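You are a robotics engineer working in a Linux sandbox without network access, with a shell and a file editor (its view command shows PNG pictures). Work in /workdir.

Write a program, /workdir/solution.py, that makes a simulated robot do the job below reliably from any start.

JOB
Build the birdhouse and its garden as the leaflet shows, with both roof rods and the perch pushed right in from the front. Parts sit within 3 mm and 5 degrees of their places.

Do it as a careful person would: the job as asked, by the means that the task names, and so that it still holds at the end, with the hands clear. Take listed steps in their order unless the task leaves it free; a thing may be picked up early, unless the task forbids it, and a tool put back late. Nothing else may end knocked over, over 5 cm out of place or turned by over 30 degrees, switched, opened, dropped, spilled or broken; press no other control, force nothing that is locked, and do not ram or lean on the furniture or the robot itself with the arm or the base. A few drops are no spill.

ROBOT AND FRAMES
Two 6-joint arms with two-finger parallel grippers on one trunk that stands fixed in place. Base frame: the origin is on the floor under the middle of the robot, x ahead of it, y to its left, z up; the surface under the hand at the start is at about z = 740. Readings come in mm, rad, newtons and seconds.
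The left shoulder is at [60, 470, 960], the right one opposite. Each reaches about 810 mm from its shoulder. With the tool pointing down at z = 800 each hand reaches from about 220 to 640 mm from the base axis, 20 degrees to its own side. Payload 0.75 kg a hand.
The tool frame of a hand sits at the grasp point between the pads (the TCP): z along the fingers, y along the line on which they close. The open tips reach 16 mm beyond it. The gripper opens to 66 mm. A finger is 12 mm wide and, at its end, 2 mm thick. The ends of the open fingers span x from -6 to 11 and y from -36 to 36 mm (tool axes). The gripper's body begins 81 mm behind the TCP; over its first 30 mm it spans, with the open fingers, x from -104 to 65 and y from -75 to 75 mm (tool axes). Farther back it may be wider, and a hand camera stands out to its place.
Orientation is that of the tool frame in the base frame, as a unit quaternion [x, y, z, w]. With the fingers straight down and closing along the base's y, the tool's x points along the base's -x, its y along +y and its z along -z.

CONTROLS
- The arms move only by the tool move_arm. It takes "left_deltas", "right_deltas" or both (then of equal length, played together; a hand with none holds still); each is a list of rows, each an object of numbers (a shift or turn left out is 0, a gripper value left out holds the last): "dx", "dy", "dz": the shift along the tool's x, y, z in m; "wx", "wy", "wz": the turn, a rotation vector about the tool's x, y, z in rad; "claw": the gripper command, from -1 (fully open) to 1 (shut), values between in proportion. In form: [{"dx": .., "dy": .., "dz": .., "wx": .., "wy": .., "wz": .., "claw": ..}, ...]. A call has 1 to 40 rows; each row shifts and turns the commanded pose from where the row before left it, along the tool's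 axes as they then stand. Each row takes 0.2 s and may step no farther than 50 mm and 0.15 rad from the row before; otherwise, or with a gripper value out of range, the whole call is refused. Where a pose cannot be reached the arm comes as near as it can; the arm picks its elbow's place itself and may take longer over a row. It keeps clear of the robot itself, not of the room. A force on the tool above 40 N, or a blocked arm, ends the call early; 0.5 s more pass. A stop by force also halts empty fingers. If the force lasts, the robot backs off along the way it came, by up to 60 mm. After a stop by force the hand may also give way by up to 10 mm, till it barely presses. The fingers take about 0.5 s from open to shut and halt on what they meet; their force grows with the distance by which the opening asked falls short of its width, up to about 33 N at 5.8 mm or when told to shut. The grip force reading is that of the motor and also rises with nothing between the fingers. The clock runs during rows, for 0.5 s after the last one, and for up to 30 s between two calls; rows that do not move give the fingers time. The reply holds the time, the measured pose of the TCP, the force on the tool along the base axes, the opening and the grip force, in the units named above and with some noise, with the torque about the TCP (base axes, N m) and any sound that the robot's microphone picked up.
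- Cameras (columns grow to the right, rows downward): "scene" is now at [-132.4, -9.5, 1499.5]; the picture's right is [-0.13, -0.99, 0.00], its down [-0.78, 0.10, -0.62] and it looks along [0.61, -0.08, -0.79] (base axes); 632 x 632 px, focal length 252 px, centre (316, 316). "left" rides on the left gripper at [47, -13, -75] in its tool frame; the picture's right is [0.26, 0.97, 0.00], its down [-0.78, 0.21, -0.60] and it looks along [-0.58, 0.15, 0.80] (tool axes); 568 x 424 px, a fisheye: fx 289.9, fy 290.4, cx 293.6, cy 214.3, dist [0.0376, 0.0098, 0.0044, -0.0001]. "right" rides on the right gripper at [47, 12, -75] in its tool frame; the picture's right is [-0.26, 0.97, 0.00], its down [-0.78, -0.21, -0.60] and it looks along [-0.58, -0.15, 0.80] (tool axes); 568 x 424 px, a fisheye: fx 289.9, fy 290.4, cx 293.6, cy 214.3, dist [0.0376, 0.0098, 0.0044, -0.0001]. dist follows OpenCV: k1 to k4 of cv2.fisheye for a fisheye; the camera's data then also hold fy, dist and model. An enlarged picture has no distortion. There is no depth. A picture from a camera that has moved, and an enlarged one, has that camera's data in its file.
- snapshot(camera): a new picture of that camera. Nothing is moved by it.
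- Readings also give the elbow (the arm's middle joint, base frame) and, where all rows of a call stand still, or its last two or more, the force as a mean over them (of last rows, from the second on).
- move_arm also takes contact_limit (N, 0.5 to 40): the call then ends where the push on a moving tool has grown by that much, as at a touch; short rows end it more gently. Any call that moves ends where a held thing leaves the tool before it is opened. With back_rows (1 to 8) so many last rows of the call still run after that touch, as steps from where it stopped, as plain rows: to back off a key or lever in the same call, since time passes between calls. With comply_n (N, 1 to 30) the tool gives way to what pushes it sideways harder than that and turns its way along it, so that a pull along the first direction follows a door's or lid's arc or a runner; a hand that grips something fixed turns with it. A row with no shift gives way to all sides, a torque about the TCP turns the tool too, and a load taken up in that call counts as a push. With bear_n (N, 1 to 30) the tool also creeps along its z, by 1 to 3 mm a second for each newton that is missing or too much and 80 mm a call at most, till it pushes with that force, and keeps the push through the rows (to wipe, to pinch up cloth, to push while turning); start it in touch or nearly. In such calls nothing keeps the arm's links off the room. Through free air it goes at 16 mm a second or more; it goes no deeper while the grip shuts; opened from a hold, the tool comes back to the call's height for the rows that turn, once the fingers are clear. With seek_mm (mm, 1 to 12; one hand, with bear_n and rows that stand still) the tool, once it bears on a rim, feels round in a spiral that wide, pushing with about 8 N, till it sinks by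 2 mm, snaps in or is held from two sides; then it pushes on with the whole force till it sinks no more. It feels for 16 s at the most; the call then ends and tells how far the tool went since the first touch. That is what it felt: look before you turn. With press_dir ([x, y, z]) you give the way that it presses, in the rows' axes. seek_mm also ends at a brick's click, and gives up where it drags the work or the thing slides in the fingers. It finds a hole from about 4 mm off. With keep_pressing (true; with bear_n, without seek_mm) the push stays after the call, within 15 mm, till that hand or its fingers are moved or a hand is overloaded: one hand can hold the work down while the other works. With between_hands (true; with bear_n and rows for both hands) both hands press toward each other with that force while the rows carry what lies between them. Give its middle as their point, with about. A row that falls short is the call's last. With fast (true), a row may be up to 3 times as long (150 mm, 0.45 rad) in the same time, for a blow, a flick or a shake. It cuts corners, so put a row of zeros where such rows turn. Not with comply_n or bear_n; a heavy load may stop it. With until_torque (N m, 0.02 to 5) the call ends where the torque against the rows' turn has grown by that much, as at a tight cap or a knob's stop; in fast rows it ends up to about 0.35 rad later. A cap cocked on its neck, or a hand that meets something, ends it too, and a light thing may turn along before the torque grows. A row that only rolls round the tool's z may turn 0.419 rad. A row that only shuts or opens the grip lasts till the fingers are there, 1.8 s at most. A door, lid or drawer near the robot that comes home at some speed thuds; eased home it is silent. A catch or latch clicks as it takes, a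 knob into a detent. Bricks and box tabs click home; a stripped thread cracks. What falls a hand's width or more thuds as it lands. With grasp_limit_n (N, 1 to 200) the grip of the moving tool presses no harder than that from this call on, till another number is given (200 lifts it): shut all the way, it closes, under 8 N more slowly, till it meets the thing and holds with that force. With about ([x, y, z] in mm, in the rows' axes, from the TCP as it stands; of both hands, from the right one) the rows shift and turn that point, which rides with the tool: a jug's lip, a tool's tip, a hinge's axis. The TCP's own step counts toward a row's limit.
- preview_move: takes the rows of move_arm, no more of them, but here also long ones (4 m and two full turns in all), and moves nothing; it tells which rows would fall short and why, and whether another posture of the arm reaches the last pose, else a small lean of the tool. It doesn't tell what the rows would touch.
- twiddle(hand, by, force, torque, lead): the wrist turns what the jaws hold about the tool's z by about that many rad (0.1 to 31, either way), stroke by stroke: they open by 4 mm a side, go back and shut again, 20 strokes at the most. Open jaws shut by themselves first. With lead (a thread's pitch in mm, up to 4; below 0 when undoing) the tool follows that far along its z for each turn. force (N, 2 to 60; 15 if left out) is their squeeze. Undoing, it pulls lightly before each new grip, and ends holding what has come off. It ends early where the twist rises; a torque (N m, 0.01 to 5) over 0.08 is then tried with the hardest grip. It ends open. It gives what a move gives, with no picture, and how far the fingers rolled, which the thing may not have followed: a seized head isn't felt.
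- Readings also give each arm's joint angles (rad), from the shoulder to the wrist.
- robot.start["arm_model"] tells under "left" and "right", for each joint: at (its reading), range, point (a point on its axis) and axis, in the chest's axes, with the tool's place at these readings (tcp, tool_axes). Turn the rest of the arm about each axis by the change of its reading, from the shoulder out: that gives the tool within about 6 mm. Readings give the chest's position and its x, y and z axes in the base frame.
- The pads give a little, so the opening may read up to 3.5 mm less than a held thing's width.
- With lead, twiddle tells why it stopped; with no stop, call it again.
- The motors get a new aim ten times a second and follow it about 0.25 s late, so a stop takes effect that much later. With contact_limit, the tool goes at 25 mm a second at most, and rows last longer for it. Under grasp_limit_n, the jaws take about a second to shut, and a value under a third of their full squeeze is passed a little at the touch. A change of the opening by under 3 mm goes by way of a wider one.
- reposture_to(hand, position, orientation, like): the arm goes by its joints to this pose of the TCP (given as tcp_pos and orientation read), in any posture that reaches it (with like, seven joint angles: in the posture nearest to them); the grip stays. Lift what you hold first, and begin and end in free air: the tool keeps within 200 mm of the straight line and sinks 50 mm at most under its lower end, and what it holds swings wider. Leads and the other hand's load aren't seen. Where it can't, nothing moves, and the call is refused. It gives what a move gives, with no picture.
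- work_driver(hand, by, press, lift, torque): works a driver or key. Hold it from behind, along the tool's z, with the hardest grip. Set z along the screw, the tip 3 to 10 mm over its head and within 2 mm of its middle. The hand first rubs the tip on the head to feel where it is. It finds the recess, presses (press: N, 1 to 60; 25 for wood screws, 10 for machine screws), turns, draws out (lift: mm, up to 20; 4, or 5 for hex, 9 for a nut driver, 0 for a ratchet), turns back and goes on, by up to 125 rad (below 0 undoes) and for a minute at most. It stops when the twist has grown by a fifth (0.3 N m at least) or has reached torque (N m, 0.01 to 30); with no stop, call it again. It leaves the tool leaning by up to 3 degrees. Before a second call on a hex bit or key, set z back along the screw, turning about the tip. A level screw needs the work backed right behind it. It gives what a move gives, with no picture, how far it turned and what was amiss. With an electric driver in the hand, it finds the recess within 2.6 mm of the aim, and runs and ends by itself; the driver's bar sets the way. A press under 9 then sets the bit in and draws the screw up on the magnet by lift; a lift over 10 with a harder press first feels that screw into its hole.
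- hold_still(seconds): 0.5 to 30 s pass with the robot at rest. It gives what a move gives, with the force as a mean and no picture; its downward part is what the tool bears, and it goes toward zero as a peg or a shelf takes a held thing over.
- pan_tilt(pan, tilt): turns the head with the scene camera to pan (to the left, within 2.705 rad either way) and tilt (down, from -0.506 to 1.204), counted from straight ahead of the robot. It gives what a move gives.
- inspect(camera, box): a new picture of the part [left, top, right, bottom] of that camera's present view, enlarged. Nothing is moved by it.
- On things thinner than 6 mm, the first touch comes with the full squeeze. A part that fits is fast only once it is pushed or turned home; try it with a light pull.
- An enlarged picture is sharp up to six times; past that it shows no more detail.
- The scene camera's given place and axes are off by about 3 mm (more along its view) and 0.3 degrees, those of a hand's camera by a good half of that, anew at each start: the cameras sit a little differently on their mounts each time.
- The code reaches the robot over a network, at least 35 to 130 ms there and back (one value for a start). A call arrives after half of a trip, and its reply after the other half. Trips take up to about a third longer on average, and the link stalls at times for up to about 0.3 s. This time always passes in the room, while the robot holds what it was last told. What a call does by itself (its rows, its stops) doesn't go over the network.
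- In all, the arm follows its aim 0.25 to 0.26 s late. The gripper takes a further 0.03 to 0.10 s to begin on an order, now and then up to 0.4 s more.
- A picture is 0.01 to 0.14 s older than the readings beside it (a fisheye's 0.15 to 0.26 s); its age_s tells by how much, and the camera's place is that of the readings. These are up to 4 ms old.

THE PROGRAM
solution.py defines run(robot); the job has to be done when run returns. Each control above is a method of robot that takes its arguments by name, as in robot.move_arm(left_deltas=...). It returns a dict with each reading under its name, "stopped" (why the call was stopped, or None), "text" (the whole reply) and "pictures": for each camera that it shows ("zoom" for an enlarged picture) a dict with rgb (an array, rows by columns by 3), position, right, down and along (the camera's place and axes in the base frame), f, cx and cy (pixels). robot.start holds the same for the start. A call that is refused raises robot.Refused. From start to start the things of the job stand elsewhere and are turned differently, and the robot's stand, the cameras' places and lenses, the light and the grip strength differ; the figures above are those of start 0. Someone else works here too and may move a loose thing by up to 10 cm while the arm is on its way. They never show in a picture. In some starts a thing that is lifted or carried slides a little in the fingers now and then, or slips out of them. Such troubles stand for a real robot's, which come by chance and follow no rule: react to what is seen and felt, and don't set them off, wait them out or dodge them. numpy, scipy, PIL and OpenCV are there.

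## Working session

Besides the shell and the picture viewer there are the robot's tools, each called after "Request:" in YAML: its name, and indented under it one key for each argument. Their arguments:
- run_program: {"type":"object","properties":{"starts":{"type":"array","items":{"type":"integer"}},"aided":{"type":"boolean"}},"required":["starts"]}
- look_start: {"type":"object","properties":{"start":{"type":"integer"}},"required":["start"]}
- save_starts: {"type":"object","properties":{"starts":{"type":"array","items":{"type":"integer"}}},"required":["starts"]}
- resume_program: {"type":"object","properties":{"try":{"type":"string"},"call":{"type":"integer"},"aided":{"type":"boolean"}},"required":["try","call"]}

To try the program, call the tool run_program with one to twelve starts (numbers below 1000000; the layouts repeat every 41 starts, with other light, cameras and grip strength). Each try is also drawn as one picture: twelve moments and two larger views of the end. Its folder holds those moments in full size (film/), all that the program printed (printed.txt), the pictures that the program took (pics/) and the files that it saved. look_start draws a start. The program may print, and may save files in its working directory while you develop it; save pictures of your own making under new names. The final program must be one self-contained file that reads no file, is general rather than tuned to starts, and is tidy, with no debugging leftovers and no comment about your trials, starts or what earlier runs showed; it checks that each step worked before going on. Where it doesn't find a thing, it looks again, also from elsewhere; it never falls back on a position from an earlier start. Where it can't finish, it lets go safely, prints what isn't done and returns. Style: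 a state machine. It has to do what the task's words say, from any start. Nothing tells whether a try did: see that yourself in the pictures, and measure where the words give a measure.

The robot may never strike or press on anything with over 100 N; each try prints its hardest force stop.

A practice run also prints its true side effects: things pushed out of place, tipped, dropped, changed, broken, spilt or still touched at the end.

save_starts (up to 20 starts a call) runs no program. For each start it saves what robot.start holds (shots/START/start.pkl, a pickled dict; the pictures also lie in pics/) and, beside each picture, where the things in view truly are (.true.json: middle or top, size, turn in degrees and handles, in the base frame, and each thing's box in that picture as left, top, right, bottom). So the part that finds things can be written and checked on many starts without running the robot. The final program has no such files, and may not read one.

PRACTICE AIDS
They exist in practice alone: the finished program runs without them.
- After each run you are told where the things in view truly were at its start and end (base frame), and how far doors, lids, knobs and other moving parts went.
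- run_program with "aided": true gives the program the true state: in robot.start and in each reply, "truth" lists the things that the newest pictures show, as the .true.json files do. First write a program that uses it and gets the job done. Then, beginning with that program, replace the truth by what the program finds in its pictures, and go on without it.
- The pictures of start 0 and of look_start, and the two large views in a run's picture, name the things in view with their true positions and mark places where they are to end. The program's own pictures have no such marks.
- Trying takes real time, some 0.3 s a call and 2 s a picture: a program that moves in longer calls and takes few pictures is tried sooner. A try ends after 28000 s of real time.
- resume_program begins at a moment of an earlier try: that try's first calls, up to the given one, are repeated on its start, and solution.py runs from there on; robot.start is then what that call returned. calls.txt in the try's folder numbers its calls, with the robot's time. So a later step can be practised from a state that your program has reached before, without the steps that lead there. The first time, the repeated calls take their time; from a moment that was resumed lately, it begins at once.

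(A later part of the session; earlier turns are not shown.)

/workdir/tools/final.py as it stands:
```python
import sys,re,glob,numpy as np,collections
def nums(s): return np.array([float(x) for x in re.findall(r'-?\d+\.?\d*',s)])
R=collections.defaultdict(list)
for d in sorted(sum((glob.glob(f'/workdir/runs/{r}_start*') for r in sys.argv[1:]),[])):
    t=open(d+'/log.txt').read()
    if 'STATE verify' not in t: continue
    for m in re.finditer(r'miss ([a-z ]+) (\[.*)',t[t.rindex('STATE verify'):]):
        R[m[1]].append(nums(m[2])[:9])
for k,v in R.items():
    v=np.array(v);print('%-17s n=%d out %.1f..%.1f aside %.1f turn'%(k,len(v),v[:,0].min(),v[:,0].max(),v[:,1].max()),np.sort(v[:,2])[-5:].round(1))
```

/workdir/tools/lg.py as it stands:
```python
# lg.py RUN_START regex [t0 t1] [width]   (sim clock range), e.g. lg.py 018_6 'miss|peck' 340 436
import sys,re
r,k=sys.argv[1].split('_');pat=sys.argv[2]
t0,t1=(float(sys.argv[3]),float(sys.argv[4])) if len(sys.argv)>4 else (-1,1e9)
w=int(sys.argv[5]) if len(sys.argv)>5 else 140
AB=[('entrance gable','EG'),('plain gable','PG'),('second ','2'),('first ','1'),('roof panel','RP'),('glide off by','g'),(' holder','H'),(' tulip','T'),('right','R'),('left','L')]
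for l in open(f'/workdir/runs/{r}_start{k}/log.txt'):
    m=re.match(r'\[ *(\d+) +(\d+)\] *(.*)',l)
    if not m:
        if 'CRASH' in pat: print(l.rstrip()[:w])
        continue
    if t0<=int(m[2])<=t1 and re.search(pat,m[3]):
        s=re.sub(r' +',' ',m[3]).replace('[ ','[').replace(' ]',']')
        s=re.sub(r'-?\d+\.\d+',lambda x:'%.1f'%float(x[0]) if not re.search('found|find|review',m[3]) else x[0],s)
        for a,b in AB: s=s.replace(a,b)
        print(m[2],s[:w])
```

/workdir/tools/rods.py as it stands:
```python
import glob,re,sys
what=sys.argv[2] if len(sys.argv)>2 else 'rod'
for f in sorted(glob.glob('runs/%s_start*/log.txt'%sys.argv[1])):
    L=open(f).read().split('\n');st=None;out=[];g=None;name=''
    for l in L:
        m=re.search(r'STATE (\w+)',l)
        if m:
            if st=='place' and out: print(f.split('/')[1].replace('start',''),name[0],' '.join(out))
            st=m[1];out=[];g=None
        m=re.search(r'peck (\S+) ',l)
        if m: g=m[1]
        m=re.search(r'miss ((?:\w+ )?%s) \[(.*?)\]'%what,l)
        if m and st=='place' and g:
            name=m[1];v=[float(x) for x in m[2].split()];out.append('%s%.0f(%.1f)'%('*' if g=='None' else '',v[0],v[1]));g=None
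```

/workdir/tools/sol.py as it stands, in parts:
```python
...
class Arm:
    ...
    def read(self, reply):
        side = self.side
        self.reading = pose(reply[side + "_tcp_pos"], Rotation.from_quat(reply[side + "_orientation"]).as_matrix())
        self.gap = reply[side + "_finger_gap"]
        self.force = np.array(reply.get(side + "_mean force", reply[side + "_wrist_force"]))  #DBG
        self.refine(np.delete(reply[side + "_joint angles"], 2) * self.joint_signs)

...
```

```bash
cd /workdir && cat build.py && wc -l src/*.py && python3 build.py exp/dev.py 5400 && python3 -c "import ast;ast.parse(open('solution.py').read())" && cat exp/dev.py
```

```text
import glob,sys,re
def text(final=False):
    out=[]
    for f in sorted(glob.glob('/workdir/src/*.py')):
        out.append(open(f).read().strip('\n'))
    s='\n\n\n'.join(out)+'\n'
    if final: s='\n'.join(l for l in s.split('\n') if not l.rstrip().endswith('#DBG'))
    return s
HEAD="""import sys,signal,os,threading,faulthandler
def _stop(*a): raise SystemExit('watchdog')
try: signal.signal(signal.SIGALRM,_stop); signal.alarm(%d)
except ValueError: pass
faulthandler.dump_traceback_later(%d+20,exit=True,file=open('hang.txt','w'))
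"""
if __name__=='__main__':
    mode=sys.argv[1] if len(sys.argv)>1 else 'lib'
    limit=int(sys.argv[2]) if len(sys.argv)>2 else 300
    open('/workdir/tools/sol.py','w').write(text())
    head=HEAD%(limit,limit)+"sys.path.insert(0,'/workdir/tools')\n"
    if mode=='final': open('/workdir/solution.py','w').write(text(True))
    elif mode=='dev': open('/workdir/solution.py','w').write(head+"from sol import *\n")
    elif mode!='lib': open('/workdir/solution.py','w').write(head+open(mode).read())
   139 src/a_geometry.py
   326 src/b_shapes.py
    82 src/c_world.py
   322 src/d_vision.py
   335 src/e_arm.py
   647 src/f_plan.py
   205 src/g_eyes.py
   272 src/h_hands.py
   353 src/i_job.py
  2681 total
import os; os.environ['OPENBLAS_NUM_THREADS']='1'
import sol,dbg,traceback,cv2
cv2.setNumThreads(1)
said=[]
sol.print=lambda *a: said.append(' '.join(map(str,a)))
RESUME=None
STOP=None
def hook(job,state):
    if STOP and state=='choose' and all(s.done for s in job.seats if STOP in s.name): raise SystemExit('stop')
DROP=0
def inject(robot):
    import numpy as np
    rng=np.random.default_rng(int(abs(sum(robot.start['left_tcp_pos'])*10))+int(robot.start['pictures']['scene']['f']*100))
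    todo=[n for l in sol.STOCK.values() for n,_,_ in l if rng.random()<DROP];dbg.log('TODROP',todo)
    old=sol.Bench.travel
    def travel(self,arm,joints):
        if arm.held is not None and arm.held.name in todo:
            todo.remove(arm.held.name);path=arm.paced(sol.route(self.world,arm,joints),36);k=int((len(path)+1)*rng.random())
            if k: arm.follow(path[:k])
            dbg.log('INJECT',arm.held.name,arm.held.middle)
            arm.grip(arm.gap+16);arm.grip(0);raise sol.Setback('injected drop of '+arm.held.name)
        old(self,arm,joints)
    sol.Bench.travel=travel
def run(robot):
    if DROP and not RESUME: inject(robot)
    r=dbg.Counting(robot);dbg.S['hook']=hook;job=None
    try:
        if RESUME:
            job=dbg.load(RESUME);_,n,state=os.path.basename(RESUME)[:-4].split('_',2);r.calls=int(n)
            job.counts["setbacks"]=0
            for a in job.arms: a.errand=getattr(a,'errand',job.plan)
            job.run(getattr(job,state))
        else:
            job=sol.Job(r);job.run(job.survey)
    except BaseException as e:
        dbg.log('CRASH',traceback.format_exc());print('CRASH',repr(e))
    print('done',sum(s.done for s in job.seats),'setbacks',len(said),said[-1:] )
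```

Request:
run_program:
  starts: [61,62,63,64,65,66,67,68,69,70,71]

```text
start 61: the program ran to its end; ended at 880 s after 664 calls; force stops 0; side effects: none; picture: runs/030_start61/film.png
truly, at the start (base frame, mm): birdhouse floor middle [480.0, -4.0, 749.0], turned 89.0 degrees; plain gable middle [537.0, 383.0, 818.0], turned -1.0 degrees; entrance gable middle [537.0, 326.0, 818.0], turned -1.0 degrees; side wall middle [536.0, 275.0, 796.0], turned -1.0 degrees; roof panel middle [506.0, -227.0, 787.0], turned 171.0 degrees; side wall middle [536.0, 221.0, 796.0], turned -1.0 degrees; roof panel middle [502.0, -281.0, 787.0], turned 171.0 degrees; ridge board middle [509.0, -173.0, 771.0], turned -4.0 degrees; picket fence middle [406.0, 215.0, 770.0], turned 2.0 degrees; wooden tulip middle [532.0, 147.0, 767.0], turned -133.0 degrees; picket fence middle [407.0, 165.0, 770.0], turned 2.0 degrees; wooden tulip middle [319.0, 392.0, 767.0], turned -52.0 degrees; roof rod middle [327.0, -206.0, 765.0], turned 9.0 degrees; roof rod middle [282.0, -213.0, 765.0], turned 9.0 degrees; perch middle [371.0, -200.0, 765.0], turned 9.0 degrees; garden holder middle [405.0, 240.0, 747.0], turned -88.0 degrees
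truly, at the end (base frame, mm): birdhouse floor middle [348.0, 16.0, 749.0], turned -89.0 degrees; plain gable middle [425.0, 18.0, 821.0], turned -89.0 degrees; entrance gable middle [329.0, 16.0, 821.0], turned -89.0 degrees; side wall middle [378.0, 69.0, 799.0], turned 1.0 degrees; roof panel middle [378.0, 55.0, 868.0], turned 91.0 degrees; side wall middle [380.0, -35.0, 799.0], turned 1.0 degrees; roof panel middle [379.0, -21.0, 868.0], turned -89.0 degrees; ridge board middle [378.0, 17.0, 892.0], turned 1.0 degrees; picket fence middle [256.0, -34.0, 773.0], turned 91.0 degrees; wooden tulip middle [289.0, 75.0, 777.0], turned -45.0 degrees; picket fence middle [255.0, 62.0, 773.0], turned 91.0 degrees; wooden tulip middle [292.0, -45.0, 777.0], turned -138.0 degrees; roof rod middle [368.0, -25.0, 873.0], turned -89.0 degrees; roof rod middle [366.0, 59.0, 873.0], turned -89.0 degrees; perch middle [310.0, 16.0, 801.0], turned 94.0 degrees
done 14 setbacks 1 ['The birdhouse and its garden are built.']

start 62: the program ran to its end; ended at 924 s after 694 calls; force stops 0; side effects: none; picture: runs/030_start62/film.png
truly, at the start (base frame, mm): birdhouse floor middle [537.0, 34.0, 749.0], turned 1.0 degrees; plain gable middle [580.0, 407.0, 818.0], turned -4.0 degrees; entrance gable middle [576.0, 350.0, 818.0], turned -4.0 degrees; side wall middle [572.0, 299.0, 796.0], turned -4.0 degrees; roof panel middle [583.0, -197.0, 787.0], turned -180.0 degrees; side wall middle [568.0, 245.0, 796.0], turned -4.0 degrees; roof panel middle [588.0, -251.0, 787.0], turned -180.0 degrees; ridge board middle [579.0, -144.0, 771.0], turned 5.0 degrees; picket fence middle [362.0, 244.0, 770.0], turned 13.0 degrees; wooden tulip middle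 [393.0, -21.0, 767.0], turned -71.0 degrees; picket fence middle [373.0, 195.0, 770.0], turned 13.0 degrees; wooden tulip middle [445.0, 423.0, 767.0], turned -151.0 degrees; roof rod middle [395.0, -207.0, 765.0], turned -7.0 degrees; roof rod middle [350.0, -202.0, 765.0], turned -7.0 degrees; perch middle [538.0, -173.0, 765.0], turned -95.0 degrees; rod rest middle [394.0, -211.0, 754.0], turned -7.0 degrees
truly, at the end (base frame, mm): birdhouse floor middle [384.0, 32.0, 749.0], turned -90.0 degrees; plain gable middle [461.0, 31.0, 821.0], turned -90.0 degrees; entrance gable middle [364.0, 32.0, 821.0], turned -90.0 degrees; side wall middle [414.0, -20.0, 799.0], turned 0.0 degrees; roof panel middle [414.0, 70.0, 868.0], turned 90.0 degrees; side wall middle [414.0, 83.0, 799.0], turned 0.0 degrees; roof panel middle [414.0, -7.0, 868.0], turned -90.0 degrees; ridge board middle [414.0, 32.0, 892.0], turned 0.0 degrees; picket fence middle [291.0, -16.0, 773.0], turned 90.0 degrees; wooden tulip middle [326.0, 91.0, 777.0], turned -140.0 degrees; picket fence middle [291.0, 79.0, 773.0], turned 90.0 degrees; wooden tulip middle [326.0, -29.0, 777.0], turned -48.0 degrees; roof rod middle [402.0, -11.0, 873.0], turned -90.0 degrees; roof rod middle [403.0, 74.0, 873.0], turned -90.0 degrees; perch middle [346.0, 32.0, 801.0], turned -90.0 degrees
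done 14 setbacks 2 ['The birdhouse and its garden are built.']

start 63: the program ran to its end; ended at 824 s after 615 calls; force stops 0; side effects: none; picture: runs/030_start63/film.png
truly, at the start (base frame, mm): birdhouse floor middle [457.0, 92.0, 749.0], turned -173.0 degrees; plain gable middle [551.0, 417.0, 818.0], turned -1.0 degrees; entrance gable middle [550.0, 360.0, 818.0], turned -1.0 degrees; side wall middle [549.0, 309.0, 796.0], turned -1.0 degrees; roof panel middle [548.0, -184.0, 787.0], turned 178.0 degrees; side wall middle [548.0, 255.0, 796.0], turned -1.0 degrees; roof panel middle [551.0, -238.0, 787.0], turned 178.0 degrees; ridge board middle [546.0, -131.0, 771.0], turned 3.0 degrees; picket fence middle [390.0, 336.0, 770.0], turned -5.0 degrees; wooden tulip middle [303.0, 326.0, 767.0], turned -97.0 degrees; picket fence middle [385.0, 286.0, 770.0], turned -5.0 degrees; wooden tulip middle [303.0, 248.0, 767.0], turned 151.0 degrees; roof rod middle [375.0, -119.0, 765.0], turned -3.0 degrees; roof rod middle [330.0, -116.0, 765.0], turned -3.0 degrees; perch middle [419.0, -122.0, 765.0], turned -3.0 degrees; garden holder middle [392.0, 361.0, 747.0], turned -95.0 degrees
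truly, at the end (base frame, mm): birdhouse floor middle [418.0, 108.0, 749.0], turned -40.0 degrees; plain gable middle [467.0, 167.0, 821.0], turned -40.0 degrees; entrance gable middle [405.0, 93.0, 821.0], turned -40.0 degrees; side wall middle [397.0, 165.0, 799.0], turned 50.0 degrees; roof panel middle [408.0, 156.0, 868.0], turned 140.0 degrees; side wall middle [477.0, 98.0, 799.0], turned -130.0 degrees; roof panel middle [466.0, 107.0, 868.0], turned -40.0 degrees; ridge board middle [437.0, 131.0, 892.0], turned 50.0 degrees; picket fence middle [395.0, 6.0, 773.0], turned 140.0 degrees; wooden tulip middle [335.0, 102.0, 777.0], turned 122.0 degrees; picket fence middle [321.0, 67.0, 773.0], turned 140.0 degrees; wooden tulip middle [427.0, 25.0, 777.0], turned -106.0 degrees; roof rod middle [462.0, 96.0, 873.0], turned -40.0 degrees; roof rod middle [397.0, 149.0, 873.0], turned -40.0 degrees; perch middle [393.0, 79.0, 801.0], turned 139.0 degrees; garden holder middle [392.0, 362.0, 747.0], turned -95.0 degrees
done 14 setbacks 1 ['The birdhouse and its garden are built.']

start 64: the program ran to its end; ended at 912 s after 680 calls; force stops 0; side effects: none; picture: runs/030_start64/film.png
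truly, at the start (base frame, mm): birdhouse floor middle [344.0, -53.0, 749.0], turned 179.0 degrees; plain gable middle [524.0, 321.0, 818.0], turned -5.0 degrees; entrance gable middle [520.0, 264.0, 818.0], turned -5.0 degrees; side wall middle [515.0, 214.0, 796.0], turned -5.0 degrees; roof panel middle [536.0, -235.0, 787.0], turned 177.0 degrees; side wall middle [511.0, 160.0, 796.0], turned -5.0 degrees; roof panel middle [537.0, -289.0, 787.0], turned 177.0 degrees; ridge board middle [534.0, -181.0, 771.0], turned 2.0 degrees; picket fence middle [359.0, 155.0, 770.0], turned 22.0 degrees; wooden tulip middle [559.0, -57.0, 767.0], turned -163.0 degrees; picket fence middle [378.0, 108.0, 770.0], turned 22.0 degrees; wooden tulip middle [502.0, 35.0, 767.0], turned 16.0 degrees; roof rod middle [320.0, -286.0, 765.0], turned -1.0 degrees; roof rod middle [275.0, -285.0, 765.0], turned -1.0 degrees; perch middle [409.0, -259.0, 746.0], turned -4.0 degrees; garden holder middle [350.0, 178.0, 747.0], turned -68.0 degrees
truly, at the end (base frame, mm): birdhouse floor middle [345.0, -32.0, 749.0], turned -92.0 degrees; plain gable middle [422.0, -34.0, 821.0], turned -92.0 degrees; entrance gable middle [326.0, -32.0, 821.0], turned -92.0 degrees; side wall middle [374.0, -85.0, 799.0], turned 178.0 degrees; roof panel middle [374.0, -71.0, 868.0], turned -92.0 degrees; side wall middle [377.0, 19.0, 799.0], turned -2.0 degrees; roof panel middle [377.0, 5.0, 868.0], turned 88.0 degrees; ridge board middle [375.0, -33.0, 892.0], turned -2.0 degrees; picket fence middle [251.0, -77.0, 773.0], turned 88.0 degrees; wooden tulip middle [289.0, 29.0, 777.0], turned 139.0 degrees; picket fence middle [254.0, 19.0, 773.0], turned 88.0 degrees; wooden tulip middle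 [285.0, -91.0, 777.0], turned -114.0 degrees; roof rod middle [362.0, -75.0, 873.0], turned -92.0 degrees; roof rod middle [366.0, 9.0, 873.0], turned -92.0 degrees; perch middle [307.0, -31.0, 801.0], turned 93.0 degrees; rod rest middle [320.0, -289.0, 754.0], turned 0.0 degrees
done 14 setbacks 1 ['The birdhouse and its garden are built.']

start 65: the program ran to its end; ended at 880 s after 656 calls; force stops 0; side effects: none; picture: runs/030_start65/film.png
truly, at the start (base frame, mm): birdhouse floor middle [485.0, 84.0, 749.0], turned -74.0 degrees; plain gable middle [524.0, 463.0, 818.0], turned 1.0 degrees; entrance gable middle [525.0, 406.0, 818.0], turned 1.0 degrees; side wall middle [526.0, 355.0, 796.0], turned 1.0 degrees; roof panel middle [513.0, -202.0, 787.0], turned 160.0 degrees; side wall middle [527.0, 301.0, 796.0], turned 1.0 degrees; roof panel middle [498.0, -254.0, 787.0], turned 160.0 degrees; ridge board middle [527.0, -150.0, 771.0], turned -15.0 degrees; picket fence middle [373.0, 296.0, 770.0], turned -5.0 degrees; wooden tulip middle [481.0, 236.0, 767.0], turned -30.0 degrees; picket fence middle [369.0, 246.0, 770.0], turned -5.0 degrees; wooden tulip middle [608.0, 545.0, 767.0], turned 131.0 degrees; roof rod middle [323.0, -147.0, 765.0], turned 8.0 degrees; roof rod middle [278.0, -154.0, 765.0], turned 8.0 degrees; perch middle [368.0, -142.0, 765.0], turned 8.0 degrees; rod rest middle [323.0, -152.0, 754.0], turned 8.0 degrees
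truly, at the end (base frame, mm): birdhouse floor middle [375.0, 74.0, 749.0], turned -81.0 degrees; plain gable middle [451.0, 86.0, 821.0], turned -81.0 degrees; entrance gable middle [355.0, 70.0, 821.0], turned -81.0 degrees; side wall middle [396.0, 130.0, 799.0], turned 9.0 degrees; roof panel middle [411.0, 41.0, 868.0], turned -81.0 degrees; side wall middle [413.0, 27.0, 799.0], turned 9.0 degrees; roof panel middle [399.0, 116.0, 868.0], turned 99.0 degrees; ridge board middle [405.0, 78.0, 892.0], turned 9.0 degrees; picket fence middle [291.0, 11.0, 773.0], turned 99.0 degrees; wooden tulip middle [309.0, 124.0, 777.0], turned 66.0 degrees; picket fence middle [276.0, 106.0, 773.0], turned -81.0 degrees; wooden tulip middle [328.0, 5.0, 777.0], turned 179.0 degrees; roof rod middle [387.0, 118.0, 873.0], turned -81.0 degrees; roof rod middle [401.0, 35.0, 873.0], turned -81.0 degrees; perch middle [337.0, 67.0, 801.0], turned 100.0 degrees; garden holder middle [375.0, 321.0, 747.0], turned -95.0 degrees
done 14 setbacks 1 ['The birdhouse and its garden are built.']

start 66: the program ran to its end; ended at 822 s after 617 calls; force stops 0; side effects: none; picture: runs/030_start66/film.png
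truly, at the start (base frame, mm): birdhouse floor middle [476.0, 52.0, 749.0], turned -79.0 degrees; plain gable middle [507.0, 367.0, 818.0], turned 7.0 degrees; entrance gable middle [514.0, 311.0, 818.0], turned 7.0 degrees; side wall middle [521.0, 260.0, 796.0], turned 7.0 degrees; roof panel middle [527.0, -209.0, 787.0], turned 175.0 degrees; side wall middle [528.0, 207.0, 796.0], turned 7.0 degrees; roof panel middle [527.0, -263.0, 787.0], turned 175.0 degrees; ridge board middle [527.0, -155.0, 771.0], turned 0.0 degrees; picket fence middle [369.0, 255.0, 770.0], turned 0.0 degrees; wooden tulip middle [282.0, 287.0, 767.0], turned 41.0 degrees; picket fence middle [369.0, 205.0, 770.0], turned 0.0 degrees; wooden tulip middle [499.0, 460.0, 767.0], turned 69.0 degrees; roof rod middle [333.0, -161.0, 765.0], turned -6.0 degrees; roof rod middle [288.0, -157.0, 765.0], turned -6.0 degrees; perch middle [419.0, -133.0, 750.0], turned -120.0 degrees; rod rest middle [332.0, -165.0, 754.0], turned -6.0 degrees
truly, at the end (base frame, mm): birdhouse floor middle [360.0, 54.0, 749.0], turned -77.0 degrees; plain gable middle [435.0, 72.0, 821.0], turned -77.0 degrees; entrance gable middle [341.0, 50.0, 821.0], turned -77.0 degrees; side wall middle [378.0, 111.0, 799.0], turned -167.0 degrees; roof panel middle [398.0, 24.0, 868.0], turned -77.0 degrees; side wall middle [402.0, 10.0, 799.0], turned 13.0 degrees; roof panel middle [381.0, 98.0, 868.0], turned 103.0 degrees; ridge board middle [390.0, 61.0, 892.0], turned 13.0 degrees; picket fence middle [281.0, -14.0, 773.0], turned 103.0 degrees; wooden tulip middle [291.0, 99.0, 777.0], turned -176.0 degrees; picket fence middle [259.0, 80.0, 773.0], turned 103.0 degrees; wooden tulip middle [318.0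, -17.0, 777.0], turned -151.0 degrees; roof rod middle [387.0, 17.0, 873.0], turned -77.0 degrees; roof rod middle [369.0, 100.0, 873.0], turned -77.0 degrees; perch middle [323.0, 46.0, 801.0], turned 116.0 degrees
done 14 setbacks 2 ['The birdhouse and its garden are built.']

start 67: the program ran to its end; ended at 967 s after 732 calls; force stops 0; side effects: none; picture: runs/030_start67/film.png
truly, at the start (base frame, mm): birdhouse floor middle [500.0, -61.0, 749.0], turned -166.0 degrees; plain gable middle [550.0, 319.0, 818.0], turned 15.0 degrees; entrance gable middle [565.0, 264.0, 818.0], turned 15.0 degrees; side wall middle [577.0, 215.0, 796.0], turned 15.0 degrees; roof panel middle [566.0, -314.0, 787.0], turned 172.0 degrees; side wall middle [591.0, 163.0, 796.0], turned 15.0 degrees; roof panel middle [563.0, -368.0, 787.0], turned 172.0 degrees; ridge board middle [569.0, -260.0, 771.0], turned -3.0 degrees; picket fence middle [371.0, 187.0, 770.0], turned -21.0 degrees; wooden tulip middle [648.0, 87.0, 767.0], turned 33.0 degrees; picket fence middle [353.0, 140.0, 770.0], turned -21.0 degrees; wooden tulip middle [350.0, 40.0, 767.0], turned 103.0 degrees; roof rod middle [389.0, -335.0, 765.0], turned 7.0 degrees; roof rod middle [345.0, -341.0, 765.0], turned 7.0 degrees; perch middle [434.0, -331.0, 765.0], turned 7.0 degrees; rod rest middle [389.0, -339.0, 754.0], turned 7.0 degrees
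truly, at the end (base frame, mm): birdhouse floor middle [382.0, -20.0, 749.0], turned -92.0 degrees; plain gable middle [459.0, -22.0, 821.0], turned -92.0 degrees; entrance gable middle [363.0, -19.0, 821.0], turned -92.0 degrees; side wall middle [415.0, 31.0, 799.0], turned -2.0 degrees; roof panel middle [414.0, 18.0, 868.0], turned 88.0 degrees; side wall middle [411.0, -73.0, 799.0], turned 178.0 degrees; roof panel middle [411.0, -59.0, 868.0], turned -92.0 degrees; ridge board middle [413.0, -21.0, 892.0], turned -2.0 degrees; picket fence middle [288.0, -64.0, 773.0], turned 88.0 degrees; wooden tulip middle [327.0, 42.0, 777.0], turned 67.0 degrees; picket fence middle [291.0, 32.0, 773.0], turned -92.0 degrees; wooden tulip middle [322.0, -78.0, 777.0], turned 130.0 degrees; roof rod middle [403.0, 22.0, 873.0], turned -92.0 degrees; roof rod middle [400.0, -62.0, 873.0], turned -92.0 degrees; perch middle [344.0, -18.0, 801.0], turned 89.0 degrees; rod rest middle [390.0, -339.0, 754.0], turned 7.0 degrees
done 14 setbacks 1 ['The birdhouse and its garden are built.']

start 68: the program ran to its end; ended at 943 s after 727 calls; force stops 0; side effects: none; picture: runs/030_start68/film.png
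truly, at the start (base frame, mm): birdhouse floor middle [507.0, -38.0, 749.0], turned -97.0 degrees; plain gable middle [586.0, 352.0, 818.0], turned -9.0 degrees; entrance gable middle [577.0, 296.0, 818.0], turned -9.0 degrees; side wall middle [570.0, 245.0, 796.0], turned -9.0 degrees; roof panel middle [583.0, -281.0, 787.0], turned 176.0 degrees; side wall middle [561.0, 192.0, 796.0], turned -9.0 degrees; roof panel middle [584.0, -335.0, 787.0], turned 176.0 degrees; ridge board middle [582.0, -227.0, 771.0], turned 1.0 degrees; picket fence middle [374.0, 149.0, 770.0], turned -1.0 degrees; wooden tulip middle [448.0, 339.0, 767.0], turned -178.0 degrees; picket fence middle [374.0, 99.0, 770.0], turned -1.0 degrees; wooden tulip middle [393.0, 366.0, 767.0], turned -2.0 degrees; roof rod middle [367.0, -236.0, 765.0], turned -1.0 degrees; roof rod middle [322.0, -235.0, 765.0], turned -1.0 degrees; perch middle [412.0, -238.0, 765.0], turned -1.0 degrees; rod rest middle [366.0, -240.0, 754.0], turned -1.0 degrees
truly, at the end (base frame, mm): birdhouse floor middle [385.0, -33.0, 749.0], turned -98.0 degrees; plain gable middle [461.0, -44.0, 821.0], turned -98.0 degrees; entrance gable middle [365.0, -31.0, 821.0], turned -98.0 degrees; side wall middle [422.0, 14.0, 799.0], turned -8.0 degrees; roof panel middle [420.0, 0.0, 868.0], turned 82.0 degrees; side wall middle [408.0, -89.0, 799.0], turned 172.0 degrees; roof panel middle [410.0, -75.0, 868.0], turned -98.0 degrees; ridge board middle [414.0, -37.0, 892.0], turned -8.0 degrees; picket fence middle [299.0, 27.0, 773.0], turned 82.0 degrees; wooden tulip middle [335.0, 34.0, 777.0], turned 116.0 degrees; picket fence middle [286.0, -68.0, 773.0], turned 82.0 degrees; wooden tulip middle [319.0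, -85.0, 777.0], turned -109.0 degrees; roof rod middle [409.0, 6.0, 873.0], turned -98.0 degrees; roof rod middle [398.0, -78.0, 873.0], turned -98.0 degrees; perch middle [347.0, -28.0, 801.0], turned 82.0 degrees
done 14 setbacks 1 ['The birdhouse and its garden are built.']

start 69: the program ran to its end; ended at 1000 s after 696 calls; force stops 0; side effects: none; picture: runs/030_start69/film.png
truly, at the start (base frame, mm): birdhouse floor middle [456.0, -88.0, 749.0], turned 81.0 degrees; plain gable middle [523.0, 223.0, 818.0], turned 3.0 degrees; entrance gable middle [526.0, 166.0, 818.0], turned 3.0 degrees; side wall middle [528.0, 115.0, 796.0], turned 3.0 degrees; roof panel middle [503.0, -323.0, 787.0], turned 177.0 degrees; side wall middle [531.0, 61.0, 796.0], turned 3.0 degrees; roof panel middle [505.0, -377.0, 787.0], turned 177.0 degrees; ridge board middle [502.0, -269.0, 771.0], turned 2.0 degrees; picket fence middle [357.0, 129.0, 770.0], turned -17.0 degrees; wooden tulip middle [522.0, 393.0, 767.0], turned -47.0 degrees; picket fence middle [343.0, 81.0, 770.0], turned -17.0 degrees; wooden tulip middle [272.0, 179.0, 767.0], turned -176.0 degrees; roof rod middle [334.0, -299.0, 765.0], turned 2.0 degrees; roof rod middle [289.0, -301.0, 765.0], turned 2.0 degrees; perch middle [379.0, -298.0, 765.0], turned 2.0 degrees; rod rest middle [333.0, -303.0, 754.0], turned 2.0 degrees
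truly, at the end (base frame, mm): birdhouse floor middle [394.0, -77.0, 749.0], turned -103.0 degrees; plain gable middle [469.0, -93.0, 821.0], turned -103.0 degrees; entrance gable middle [375.0, -72.0, 821.0], turned -103.0 degrees; side wall middle [435.0, -33.0, 799.0], turned -13.0 degrees; roof panel middle [432.0, -46.0, 868.0], turned 77.0 degrees; side wall middle [412.0, -134.0, 799.0], turned 167.0 degrees; roof panel middle [415.0, -121.0, 868.0], turned -103.0 degrees; ridge board middle [423.0, -83.0, 892.0], turned -13.0 degrees; picket fence middle [293.0, -103.0, 773.0], turned 77.0 degrees; wooden tulip middle [351.0, -5.0, 777.0], turned -96.0 degrees; picket fence middle [314.0, -9.0, 773.0], turned -103.0 degrees; wooden tulip middle [324.0, -122.0, 777.0], turned -50.0 degrees; roof rod middle [403.0, -122.0, 873.0], turned -103.0 degrees; roof rod middle [422.0, -40.0, 873.0], turned -103.0 degrees; perch middle [357.0, -69.0, 801.0], turned 76.0 degrees; rod rest middle [333.0, -303.0, 754.0], turned 3.0 degrees
done 14 setbacks 1 ['The birdhouse and its garden are built.']

start 70: the program ran to its end; ended at 924 s after 653 calls; force stops 0; side effects: none; picture: runs/030_start70/film.png
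truly, at the start (base frame, mm): birdhouse floor middle [431.0, -62.0, 749.0], turned -122.0 degrees; plain gable middle [567.0, 288.0, 818.0], turned -2.0 degrees; entrance gable middle [565.0, 231.0, 818.0], turned -2.0 degrees; side wall middle [563.0, 180.0, 796.0], turned -2.0 degrees; roof panel middle [578.0, -319.0, 787.0], turned 169.0 degrees; side wall middle [560.0, 126.0, 796.0], turned -2.0 degrees; roof panel middle [573.0, -373.0, 787.0], turned 169.0 degrees; ridge board middle [584.0, -265.0, 771.0], turned -6.0 degrees; picket fence middle [397.0, 159.0, 770.0], turned 8.0 degrees; wooden tulip middle [315.0, 101.0, 767.0], turned 30.0 degrees; picket fence middle [404.0, 110.0, 770.0], turned 8.0 degrees; wooden tulip middle [631.0, -25.0, 767.0], turned 7.0 degrees; roof rod middle [367.0, -321.0, 765.0], turned -3.0 degrees; roof rod middle [322.0, -318.0, 765.0], turned -3.0 degrees; perch middle [452.0, -288.0, 746.0], turned 157.0 degrees; rod rest middle [367.0, -325.0, 754.0], turned -3.0 degrees
truly, at the end (base frame, mm): birdhouse floor middle [399.0, -11.0, 749.0], turned -85.0 degrees; plain gable middle [476.0, -3.0, 821.0], turned -84.0 degrees; entrance gable middle [379.0, -13.0, 821.0], turned -84.0 degrees; side wall middle [424.0, 44.0, 799.0], turned 6.0 degrees; roof panel middle [433.0, -46.0, 868.0], turned -84.0 degrees; side wall middle [434.0, -59.0, 799.0], turned -175.0 degrees; roof panel middle [425.0, 30.0, 868.0], turned 96.0 degrees; ridge board middle [429.0, -8.0, 892.0], turned 6.0 degrees; picket fence middle [302.0, 28.0, 773.0], turned -85.0 degrees; wooden tulip middle [336.0, 43.0, 777.0], turned 144.0 degrees; picket fence middle [311.0, -67.0, 773.0], turned 95.0 degrees; wooden tulip middle [347.0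, -76.0, 777.0], turned 31.0 degrees; roof rod middle [413.0, 33.0, 873.0], turned -84.0 degrees; roof rod middle [422.0, -51.0, 873.0], turned -84.0 degrees; perch middle [361.0, -14.0, 801.0], turned -71.0 degrees; rod rest middle [367.0, -325.0, 754.0], turned -3.0 degrees
done 14 setbacks 6 ['The birdhouse and its garden are built.']

start 71: the program ran to its end; ended at 989 s after 757 calls; force stops 0; side effects: none; picture: runs/030_start71/film.png
truly, at the start (base frame, mm): birdhouse floor middle [458.0, 29.0, 749.0], turned 176.0 degrees; plain gable middle [542.0, 401.0, 818.0], turned -12.0 degrees; entrance gable middle [531.0, 346.0, 818.0], turned -12.0 degrees; side wall middle [520.0, 296.0, 796.0], turned -12.0 degrees; roof panel middle [522.0, -239.0, 787.0], turned 163.0 degrees; side wall middle [510.0, 243.0, 796.0], turned -12.0 degrees; roof panel middle [511.0, -291.0, 787.0], turned 163.0 degrees; ridge board middle [533.0, -186.0, 771.0], turned -12.0 degrees; picket fence middle [358.0, 278.0, 770.0], turned 6.0 degrees; wooden tulip middle [293.0, -20.0, 767.0], turned -15.0 degrees; picket fence middle [362.0, 228.0, 770.0], turned 6.0 degrees; wooden tulip middle [284.0, 262.0, 767.0], turned 28.0 degrees; roof rod middle [333.0, -234.0, 765.0], turned -9.0 degrees; roof rod middle [288.0, -227.0, 765.0], turned -9.0 degrees; perch middle [442.0, -162.0, 746.0], turned 159.0 degrees; rod rest middle [332.0, -238.0, 754.0], turned -9.0 degrees
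truly, at the end (base frame, mm): birdhouse floor middle [403.0, 80.0, 749.0], turned -65.0 degrees; plain gable middle [472.0, 113.0, 821.0], turned 115.0 degrees; entrance gable middle [385.0, 71.0, 821.0], turned -65.0 degrees; side wall middle [408.0, 140.0, 799.0], turned 25.0 degrees; roof panel middle [446.0, 58.0, 868.0], turned -64.0 degrees; side wall middle [452.0, 46.0, 799.0], turned 25.0 degrees; roof panel middle [413.0, 127.0, 868.0], turned 116.0 degrees; ridge board middle [430.0, 93.0, 892.0], turned 26.0 degrees; picket fence middle [298.0, 83.0, 773.0], turned 115.0 degrees; wooden tulip middle [325.0, 109.0, 777.0], turned 5.0 degrees; picket fence middle [339.0, -3.0, 773.0], turned 115.0 degrees; wooden tulip middle [376.0, 1.0, 777.0], turned -19.0 degrees; roof rod middle [402.0, 126.0, 873.0], turned -65.0 degrees; roof rod middle [438.0, 50.0, 873.0], turned -64.0 degrees; perch middle [368.0, 63.0, 801.0], turned 117.0 degrees; garden holder middle [356.0, 302.0, 747.0], turned -84.0 degrees
done 14 setbacks 5 ['The birdhouse and its garden are built.']
```

```bash
cd /workdir && python3 tools/events.py 030; python3 tools/final.py 030; python3 tools/rods.py '030' perch | cut -c1-220 | tail -30
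```

```text
030_61 1954s 282:lean 294:slid(entrance gable 0mm 3d) 609:pass(perch)
030_62 2078s 183:!place the plain gable has slid in the fingers  357:lean 372:slid(plain gable 0mm 4d) 392:slid(entrance gable 0mm 4d) 696:pecks(perch)
030_63 1807s 540:pass(perch) 688:route5 716:slid(first fence 6mm 4d)
030_64 2038s 292:lean 314:slid(plain gable 0mm 5d) 356:pass(second wall)
030_65 1930s 589:pass(perch)
030_66 1833s 214:!place the second wall has slid in the fingers  246:lean 259:slid(entrance gable 1mm 4d) 589:slid(perch 3mm 4d)
030_67 2086s 287:pecks(second wall) 293:lean 314:slid(entrance gable 0mm 4d) 353:pass(first wall) 413:lean 427:slid(entrance gable 0mm 4d) 700:pass(perch)
030_68 2110s 234:lean 255:slid(plain gable 1mm 4d) 294:pass(first wall) 356:lean 371:slid(entrance gable 0mm 4d) 636:pass(perch) 690:jogged
030_69 2169s 324:pass(first wall) 385:lean 401:slid(plain gable 1mm 4d) 663:pass(perch) 880:pass(second fence)
030_70 2060s 256:pass(first wall) 713:says:stopped in row 13 (right hand): the held thing left the 713:!arrange the right arm was stopped: stopped in row 13 (right hand):  742:!arrange the fingers are held up short of the floor  766:says:stopped in row 4 (right hand): the held thing left the  766:!arrange the right arm was stopped: stopped in row 4 (right hand): t 776:gone(floor) 816:!dislodge no hand can bring the yellow tulip to its place  837:!pick the yellow tulip has moved 
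030_71 2251s 142:says:stopped in row 8 (left hand): the held thing left the t 142:!bring the left arm was stopped: stopped in row 8 (left hand): the h 162:surp(plain gable 12) 173:pass(plain gable) 360:lean 377:slid(plain gable 0mm 5d) 500:slid(second roof panel 8mm 3d) 541:slid(second rod 8mm 3d) 637:surp(perch 8) 644:!pick the fingers missed the perch  660:gone(perch) 660:!dislodge no hand can bring the perch to its place  696:pass(perch) 768:jogged
yellow tulip      n=11 out 0.0..0.1 aside 0.5 turn [0.3 0.4 0.4 0.4 0.4]
pink tulip        n=11 out -0.0..0.1 aside 0.3 turn [0.2 0.3 0.3 0.4 0.4]
right fence       n=11 out 0.1..0.3 aside 0.3 turn [0.2 0.2 0.2 0.4 0.4]
left fence        n=11 out 0.1..0.3 aside 0.4 turn [0.2 0.3 0.3 0.3 0.4]
perch             n=11 out -0.1..0.2 aside 0.7 turn [2.6 2.7 2.7 2.8 2.9]
right rod         n=11 out -0.6..1.1 aside 0.5 turn [0.1 0.2 0.2 0.2 0.3]
left rod          n=11 out -0.4..0.6 aside 0.6 turn [0.1 0.2 0.2 0.2 0.2]
right roof panel  n=11 out 0.0..0.3 aside 0.7 turn [0.1 0.2 0.2 0.2 0.2]
left roof panel   n=11 out 0.1..0.4 aside 0.7 turn [0.2 0.2 0.2 0.2 0.2]
ridge             n=11 out 0.5..0.7 aside 0.4 turn [0.2 0.2 0.2 0.2 0.2]
right wall        n=11 out 0.1..0.5 aside 1.0 turn [0.2 0.2 0.3 0.3 0.9]
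left wall         n=11 out 0.0..0.3 aside 0.4 turn [0.3 0.3 0.3 0.3 0.4]
front gable       n=11 out 0.1..0.4 aside 0.5 turn [0.1 0.1 0.2 0.2 0.2]
back gable        n=11 out 0.1..0.1 aside 0.3 turn [0.2 0.2 0.3 0.3 0.3]
030_61 p 14(0.5) 8(0.4) *-0(0.3)
030_62 p 15(1.2) 12(1.2) 10(0.3) *-0(0.5)
030_63 p 9(0.6) *0(0.4)
030_64 p 14(0.4) 6(0.2) *-1(0.3)
030_65 p 15(2.2) 10(0.4) *-1(1.0)
030_66 p 12(0.9) 8(0.8) *-0(0.1)
030_67 p 14(0.3) 7(0.3) *-1(0.6)
030_68 p 9(0.1) *-1(0.1)
030_69 p 12(1.1) 7(1.0) *-1(0.3)
030_70 p 10(0.1) *-1(0.4)
030_71 p 15(0.4) 6(0.3) *5(0.3) *4(0.5) *2(0.2) *-1(0.4)
030_71 p *-0(0.3)
```

```bash
cd /workdir && python3 tools/lg.py 030_70 '.' 690 850 200 | head -120
```

```text
693 g [-1.3 -1.6 0.2] [-1. 0.7 -2.4] 12.1
693 STATE check call 490
693 fit 117 0.5s 2fence 307/98% floor 322/79% EG 119/91% 2wall 3/100% ridge 3/74% 1RP 1/100% 1rod 13/86% perch 109/95% pinkT 276/95% | moved perch 0.5mm 1.4d (2.8s)
693 learn L 18 L over [0.1 -0.3 -0.3] [0.1 0.1 -0.1]
693 learn R 27 L over [-1.4 -0.5 -0.4] [-0.2 0.2 0.1]
693 miss L fence [0.3 0.2 0.1] [0.1 -0.1 0.3 0.0 0.0 -0.0] pad [51.8 93.2 9.7]
693 DONE L fence
693 STATE choose call 493
693 STATE arrange call 494
693 site [370.4 -80.7] 176.9 score 9.2 now [18.7] [0.7 4.1]
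693 plan floor -> 2 R cost 8.8 pad [48. -101. 3.] z [-0.1 0.7 -0.7] xz -0.7 flip 1
704 fit 118 0.3s floor 344/74% PG 47/75% EG 179/82% 2wall 3/100% 1wall 16/99% ridge 53/87% 1RP 125/93% 2RP 187/93% 1rod 49/82% 2rod 57/91% perch 27/98% 2fence 104/91% pinkT 61/96% | moved 2RP 0.6mm 0.3d (
704 learn R 28 L over [-0.5 -0.1 0.1] [0.1 -0.1 -0.0]
704 surprise [-0.2 -0.5 -0.3]
707 g [0.5 0.3 0.2] [1.3 1.2 -3.] 13.0
709 g [1.6 -0.7 2.0] [-2. -3.1 4.] 12.2
709 closed in floor [-1.5 0.4 -1.7]
710 gripped floor 8.1
713 SAYS stopped in row 13 (R hand): the held thing L the tool; the commanded pose is now the measured one
713 SETBACK arrange the R arm was stopped: stopped in row 13 (R hand): the held thing L the tool; the commanded pose is now the measured one 
713 STATE recover call 504
717 g [0.5 -0.1 -1.7] [3. 2.7 -2.1] 3.9
723 STATE choose call 508
723 review doubts floor 240.00 0.57 4.96
723 review doubts floor 1160.70 0.85 5.87
723 find floor [(5059, 0.83, [395.0, -16.0, 758.0], -81), (5020, 0.82, [395.0, -16.0, 758.0], -80), (3106, 0.63, [453.0, -6.0, 758.0], 100)]
723 fit 119 0.6s floor 243/79% PG 32/86% EG 164/84% ridge 70/96% 1RP 139/93% 2RP 191/93% 1rod 77/95% 2rod 49/98% perch 38/99% 2fence 98/95% pinkT 53/96% | moved floor 1.0mm 0.0d (0.2s)
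723 fit 120 0.4s floor 194/70% PG 67/1% EG 34/0% ridge 70/31% 1RP 214/30% 2RP 158/27% 1rod 74/17% 2rod 82/20% 2fence 4/0% | moved floor 1.0mm 0.0d (0.2s), 1rod 1.1mm 0.7d (0.6s)
723 found floor [394.59 -16.71 749.] -81.23 0.90
723 STATE arrange call 511
723 site [374.6 -76.7] 173.8 score 9.2 now [12.7] [0.7 4.1]
723 plan floor -> 1 R cost 9.8 pad [48. -101. 3.] z [-0.1 0.7 -0.7] xz 0.7 flip 1
733 fit 121 0.6s floor 367/87% PG 46/83% EG 304/87% 1wall 54/92% ridge 48/91% 1RP 145/93% 2RP 185/93% 1rod 74/98% 2rod 55/100% perch 90/92% 2fence 129/92% pinkT 127/96% | moved perch 0.4mm 1.2d (2.3s)
733 learn R 29 L over [0.5 -0.1 -0.1] [0.0 -0.1 0.0]
733 surprise [0.1 -0.2 -0.5]
736 g [0.7 0.4 -0.3] [3.4 2.9 -3.] 13.0
738 g [0.9 -3.5 2.4] [-6.3 -10.6 11.1] 11.9
739 g [-1.9 -0.8 -1.9] [-2.8 -0.9 -0.8] 13.2
741 g [0.9 0.3 0.3] [0.8 0.7 -1.9] 13.2
742 g [3.1 4.2 7.1] [-1.3 -1.1 6.] 13.2
742 SETBACK arrange the fingers are held up short of the floor 
742 STATE recover call 520
744 g [-0.3 -0. -1.0] [0.7 1. -2.7] 13.2
749 STATE choose call 522
749 STATE arrange call 523
749 site [374.6 -76.8] 173.7 score 9.2 now [12.7] [0.7 4.1]
749 plan floor -> 1 R cost 10.8 pad [48. -101. 3.] z [-0.1 0.7 -0.7] xz -0.7 flip 1
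756 fit 122 0.4s floor 394/78% PG 46/80% EG 176/84% 1wall 15/93% ridge 50/89% 1RP 128/92% 2RP 183/94% 1rod 75/93% 2rod 67/94% perch 37/98% 2fence 103/93% pinkT 73/95% | moved 
756 learn R 29 L over [-0.2 0.1 0.2] [0.1 -0.2 -0.1]
756 surprise [0.2 0.3 0.2]
759 g [0.6 -0.3 0.0] [-2. -0.9 -1.5] 13.2
761 g [1.6 -1.1 2.2] [-0.8 -5.1 4.3] 12.4
761 closed in floor [-1.5 0.7 -1.9]
762 gripped floor 8.3
765 g [-5.9 4.7 4.1] [-4.2 -3. 7.] 8.5
766 SAYS stopped in row 4 (R hand): the held thing L the tool; the commanded pose is now the measured one
766 SETBACK arrange the R arm was stopped: stopped in row 4 (R hand): the held thing L the tool; the commanded pose is now the measured one 
766 STATE recover call 531
771 g [-1.2 -0.8 -3.0] [0.7 0.8 -2.7] 4.1
776 STATE choose call 535
776 review doubts floor 263.00 0.61 6.07
776 review doubts floor 1237.70 0.11 3.16
776 find floor [(5492, 0.89, [399.0, -12.0, 758.0], -84), (8, 0.23, [845.0, -175.0, 758.0], 159), (0, 0.0, [844.0, -118.0, 758.0], -178)]
776 fit 123 0.6s floor 245/78% PG 35/78% EG 170/83% ridge 81/91% 1RP 142/94% 2RP 182/93% 1rod 73/97% 2rod 81/100% perch 37/97% 2fence 106/93% pinkT 55/96% | moved floor 1.1mm 0.2d (0.2s)
776 fit 124 0.4s floor 197/68% PG 92/5% EG 41/0% ridge 79/44% 1RP 206/31% 2RP 165/25% 1rod 90/20% 2rod 88/21% 2fence 8/0% | moved floor 1.1mm 0.2d (0.2s)
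776 found floor [399.94 -12.26 749.] -84.39 0.89
776 STATE pick call 538
776 plan 1fence -> R fence L cost 1.9 pad [0. 0. 22.] z [0.1 -0.5 -0.9] xz -0.5 flip 1
788 fit 125 0.0s 1fence 267/95% gardenH 77/96% | moved 
788 learn L 19 L over [-0.0 0.0 0.1] [0.0 0.1 0.0]
788 surprise [-0.3 0.3 0.3]
790 g [-0.0 -0.6 -0.8] [0.9 1. -0.7] 65.9
792 g [0.3 -1.7 0.7] [2.7 -2.5 -0.7] 65.9
793 g [-0.2 -0.1 -0.5] [-0.7 0.8 -1.7] 65.9
793 closed in 1fence [0.2 0.1 0.5]
794 gripped 1fence 58.9
796 g [0.0 -0.6 -0.1] [-1.3 1.1 -2.2] 58.9
798 g [-0.4 -0.7 0.5] [-2.4 0.3 -1.2] 58.9
798 STATE bring call 549
804 STATE place call 550
804 fit 126 1.1s 1fence 242/88% floor 295/71% PG 6/72% EG 245/82% 2wall 11/26% 1wall 20/98% ridge 32/82% 1RP 91/69% 2RP 49/78% 1rod 2/79% 2rod 23/100% perch 34/77% 2fence 57/91% pinkT 62/94% | moved 1fenc
804 learn L 20 L over [0.1 -0.4 -0.1] [0.0 0.1 -0.0]
804 learn R 29 L over [-0.9 -0.2 -0.7] [-0.1 0.1 -0.2]
804 miss R fence [31.1 2.6 0.1] [1.5 2.2 31.1 0.1 0.1 0.0] pad [0.1 -0.3 21.6]
808 g [0.3 0.4 -2.2] [0.3 0.1 -2.9] 58.9
809 g [-0.4 0.3 -0.3] [-1.8 11. -0.9] 58.9
809 peck 8.5 1 [3.2 0.5 0.1]
810 g [0. -0.3 2.6] [-0.8 3.3 1.6] 58.9
810 peck None 1 [0.1 0.4 0.1]
810 fit 127 0.6s 1fence 193/94% floor 175/82% EG 177/81% 2wall 2/20% ridge 23/78% 1RP 29/72% 2RP 45/73% 2rod 45/100% perch 34/92% 2fence 27/95% pinkT 4/100% | moved 
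810 learn L 20 L over [0.2 -0.5 -0.5] [0.1 0.2 -0.1]
810 learn R 29 L over [-0.6 -0.1 -0.2] [-0.1 0.1 -0.1]
810 miss R fence [0.6 0.2 0.9] [0.1 0.0 0.5 0.9 -0.1 -0.1] pad [0.1 -0.3 21.5]
810 STATE release call 559
816 g [0.8 -0.3 0.9] [0.5 -2. -0.5] 66.0
816 STATE check call 562
816 fit 128 0.6s 1fence 283/97% floor 262/85% EG 130/81% ridge 27/80% 1RP 28/70% 2RP 44/74% 2rod 36/100% perch 47/92% 2fence 58/97% pinkT 3/100% | moved perch 0.7mm 1.0d (2.7s)
816 learn L 20 L over [0.2 -0.6 -0.3] [-0.1 0.1 -0.1]
816 learn R 29 L over [-0.5 -0.1 -0.5] [-0.1 0.0 -0.1]
816 miss R fence [0.2 0.3 0.2] [0.1 0.2 0.1 0.2 0.1 -0.1] pad [-44.4 92.7 9.5]
816 DONE R fence
816 STATE choose call 565
816 STATE arrange call 566
816 site [379.9 -72.5] -9.2 score 8.4 now [11.4] [4.1]
816 STATE choose call 566
816 STATE dislodge call 567
816 SETBACK dislodge no hand can bring the yellowT to its place 
816 STATE recover call 567
816 STATE choose call 567
816 find yellowT [(0, 0.0, [383.0, 257.0, 755.0], 8), (0, 0.0, [348.0, -78.0, 758.0], -84), (0, 0.0, [269.0, 205.0, 748.0], 46)]
816 find yellowT [(139, 0.55, [674.0, -29.0, 748.0], 31), (118, 0.44, [670.0, -33.0, 750.0], 93), (16, 0.33, [269.0, 182.0, 757.0], 127)]
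816 fit 129 0.0s yellowT 68/57% | moved yellowT 17.8mm 9.6d (2.1s)
816 fit 130 0.0s yellowT 50/44% | moved yellowT 3.2mm 1.4d (0.8s)
816 found yellowT [655.45 -27.55 769.88] 38.21 0.52
816 STATE arrange call 569
816 site [379.9 -72.5] -9.2 score 6.3 now [11.0] [2.4]
816 STATE choose call 569
816 STATE pick call 570
816 plan yellowT -> yellowT R cost 5.6 pad [-0. -0. 37.] z [0.6 0.7 -0.5] xz 0.3 flip 1
837 fit 131 0.1s yellowT 195/35% | moved R hand 2.3mm 0.2d (1.8s), yellowT 4.6mm 5.0d (1.7s)Exception ignored on flushing sys.stdout:
BrokenPipeError: [Errno 32] Broken pipe
```

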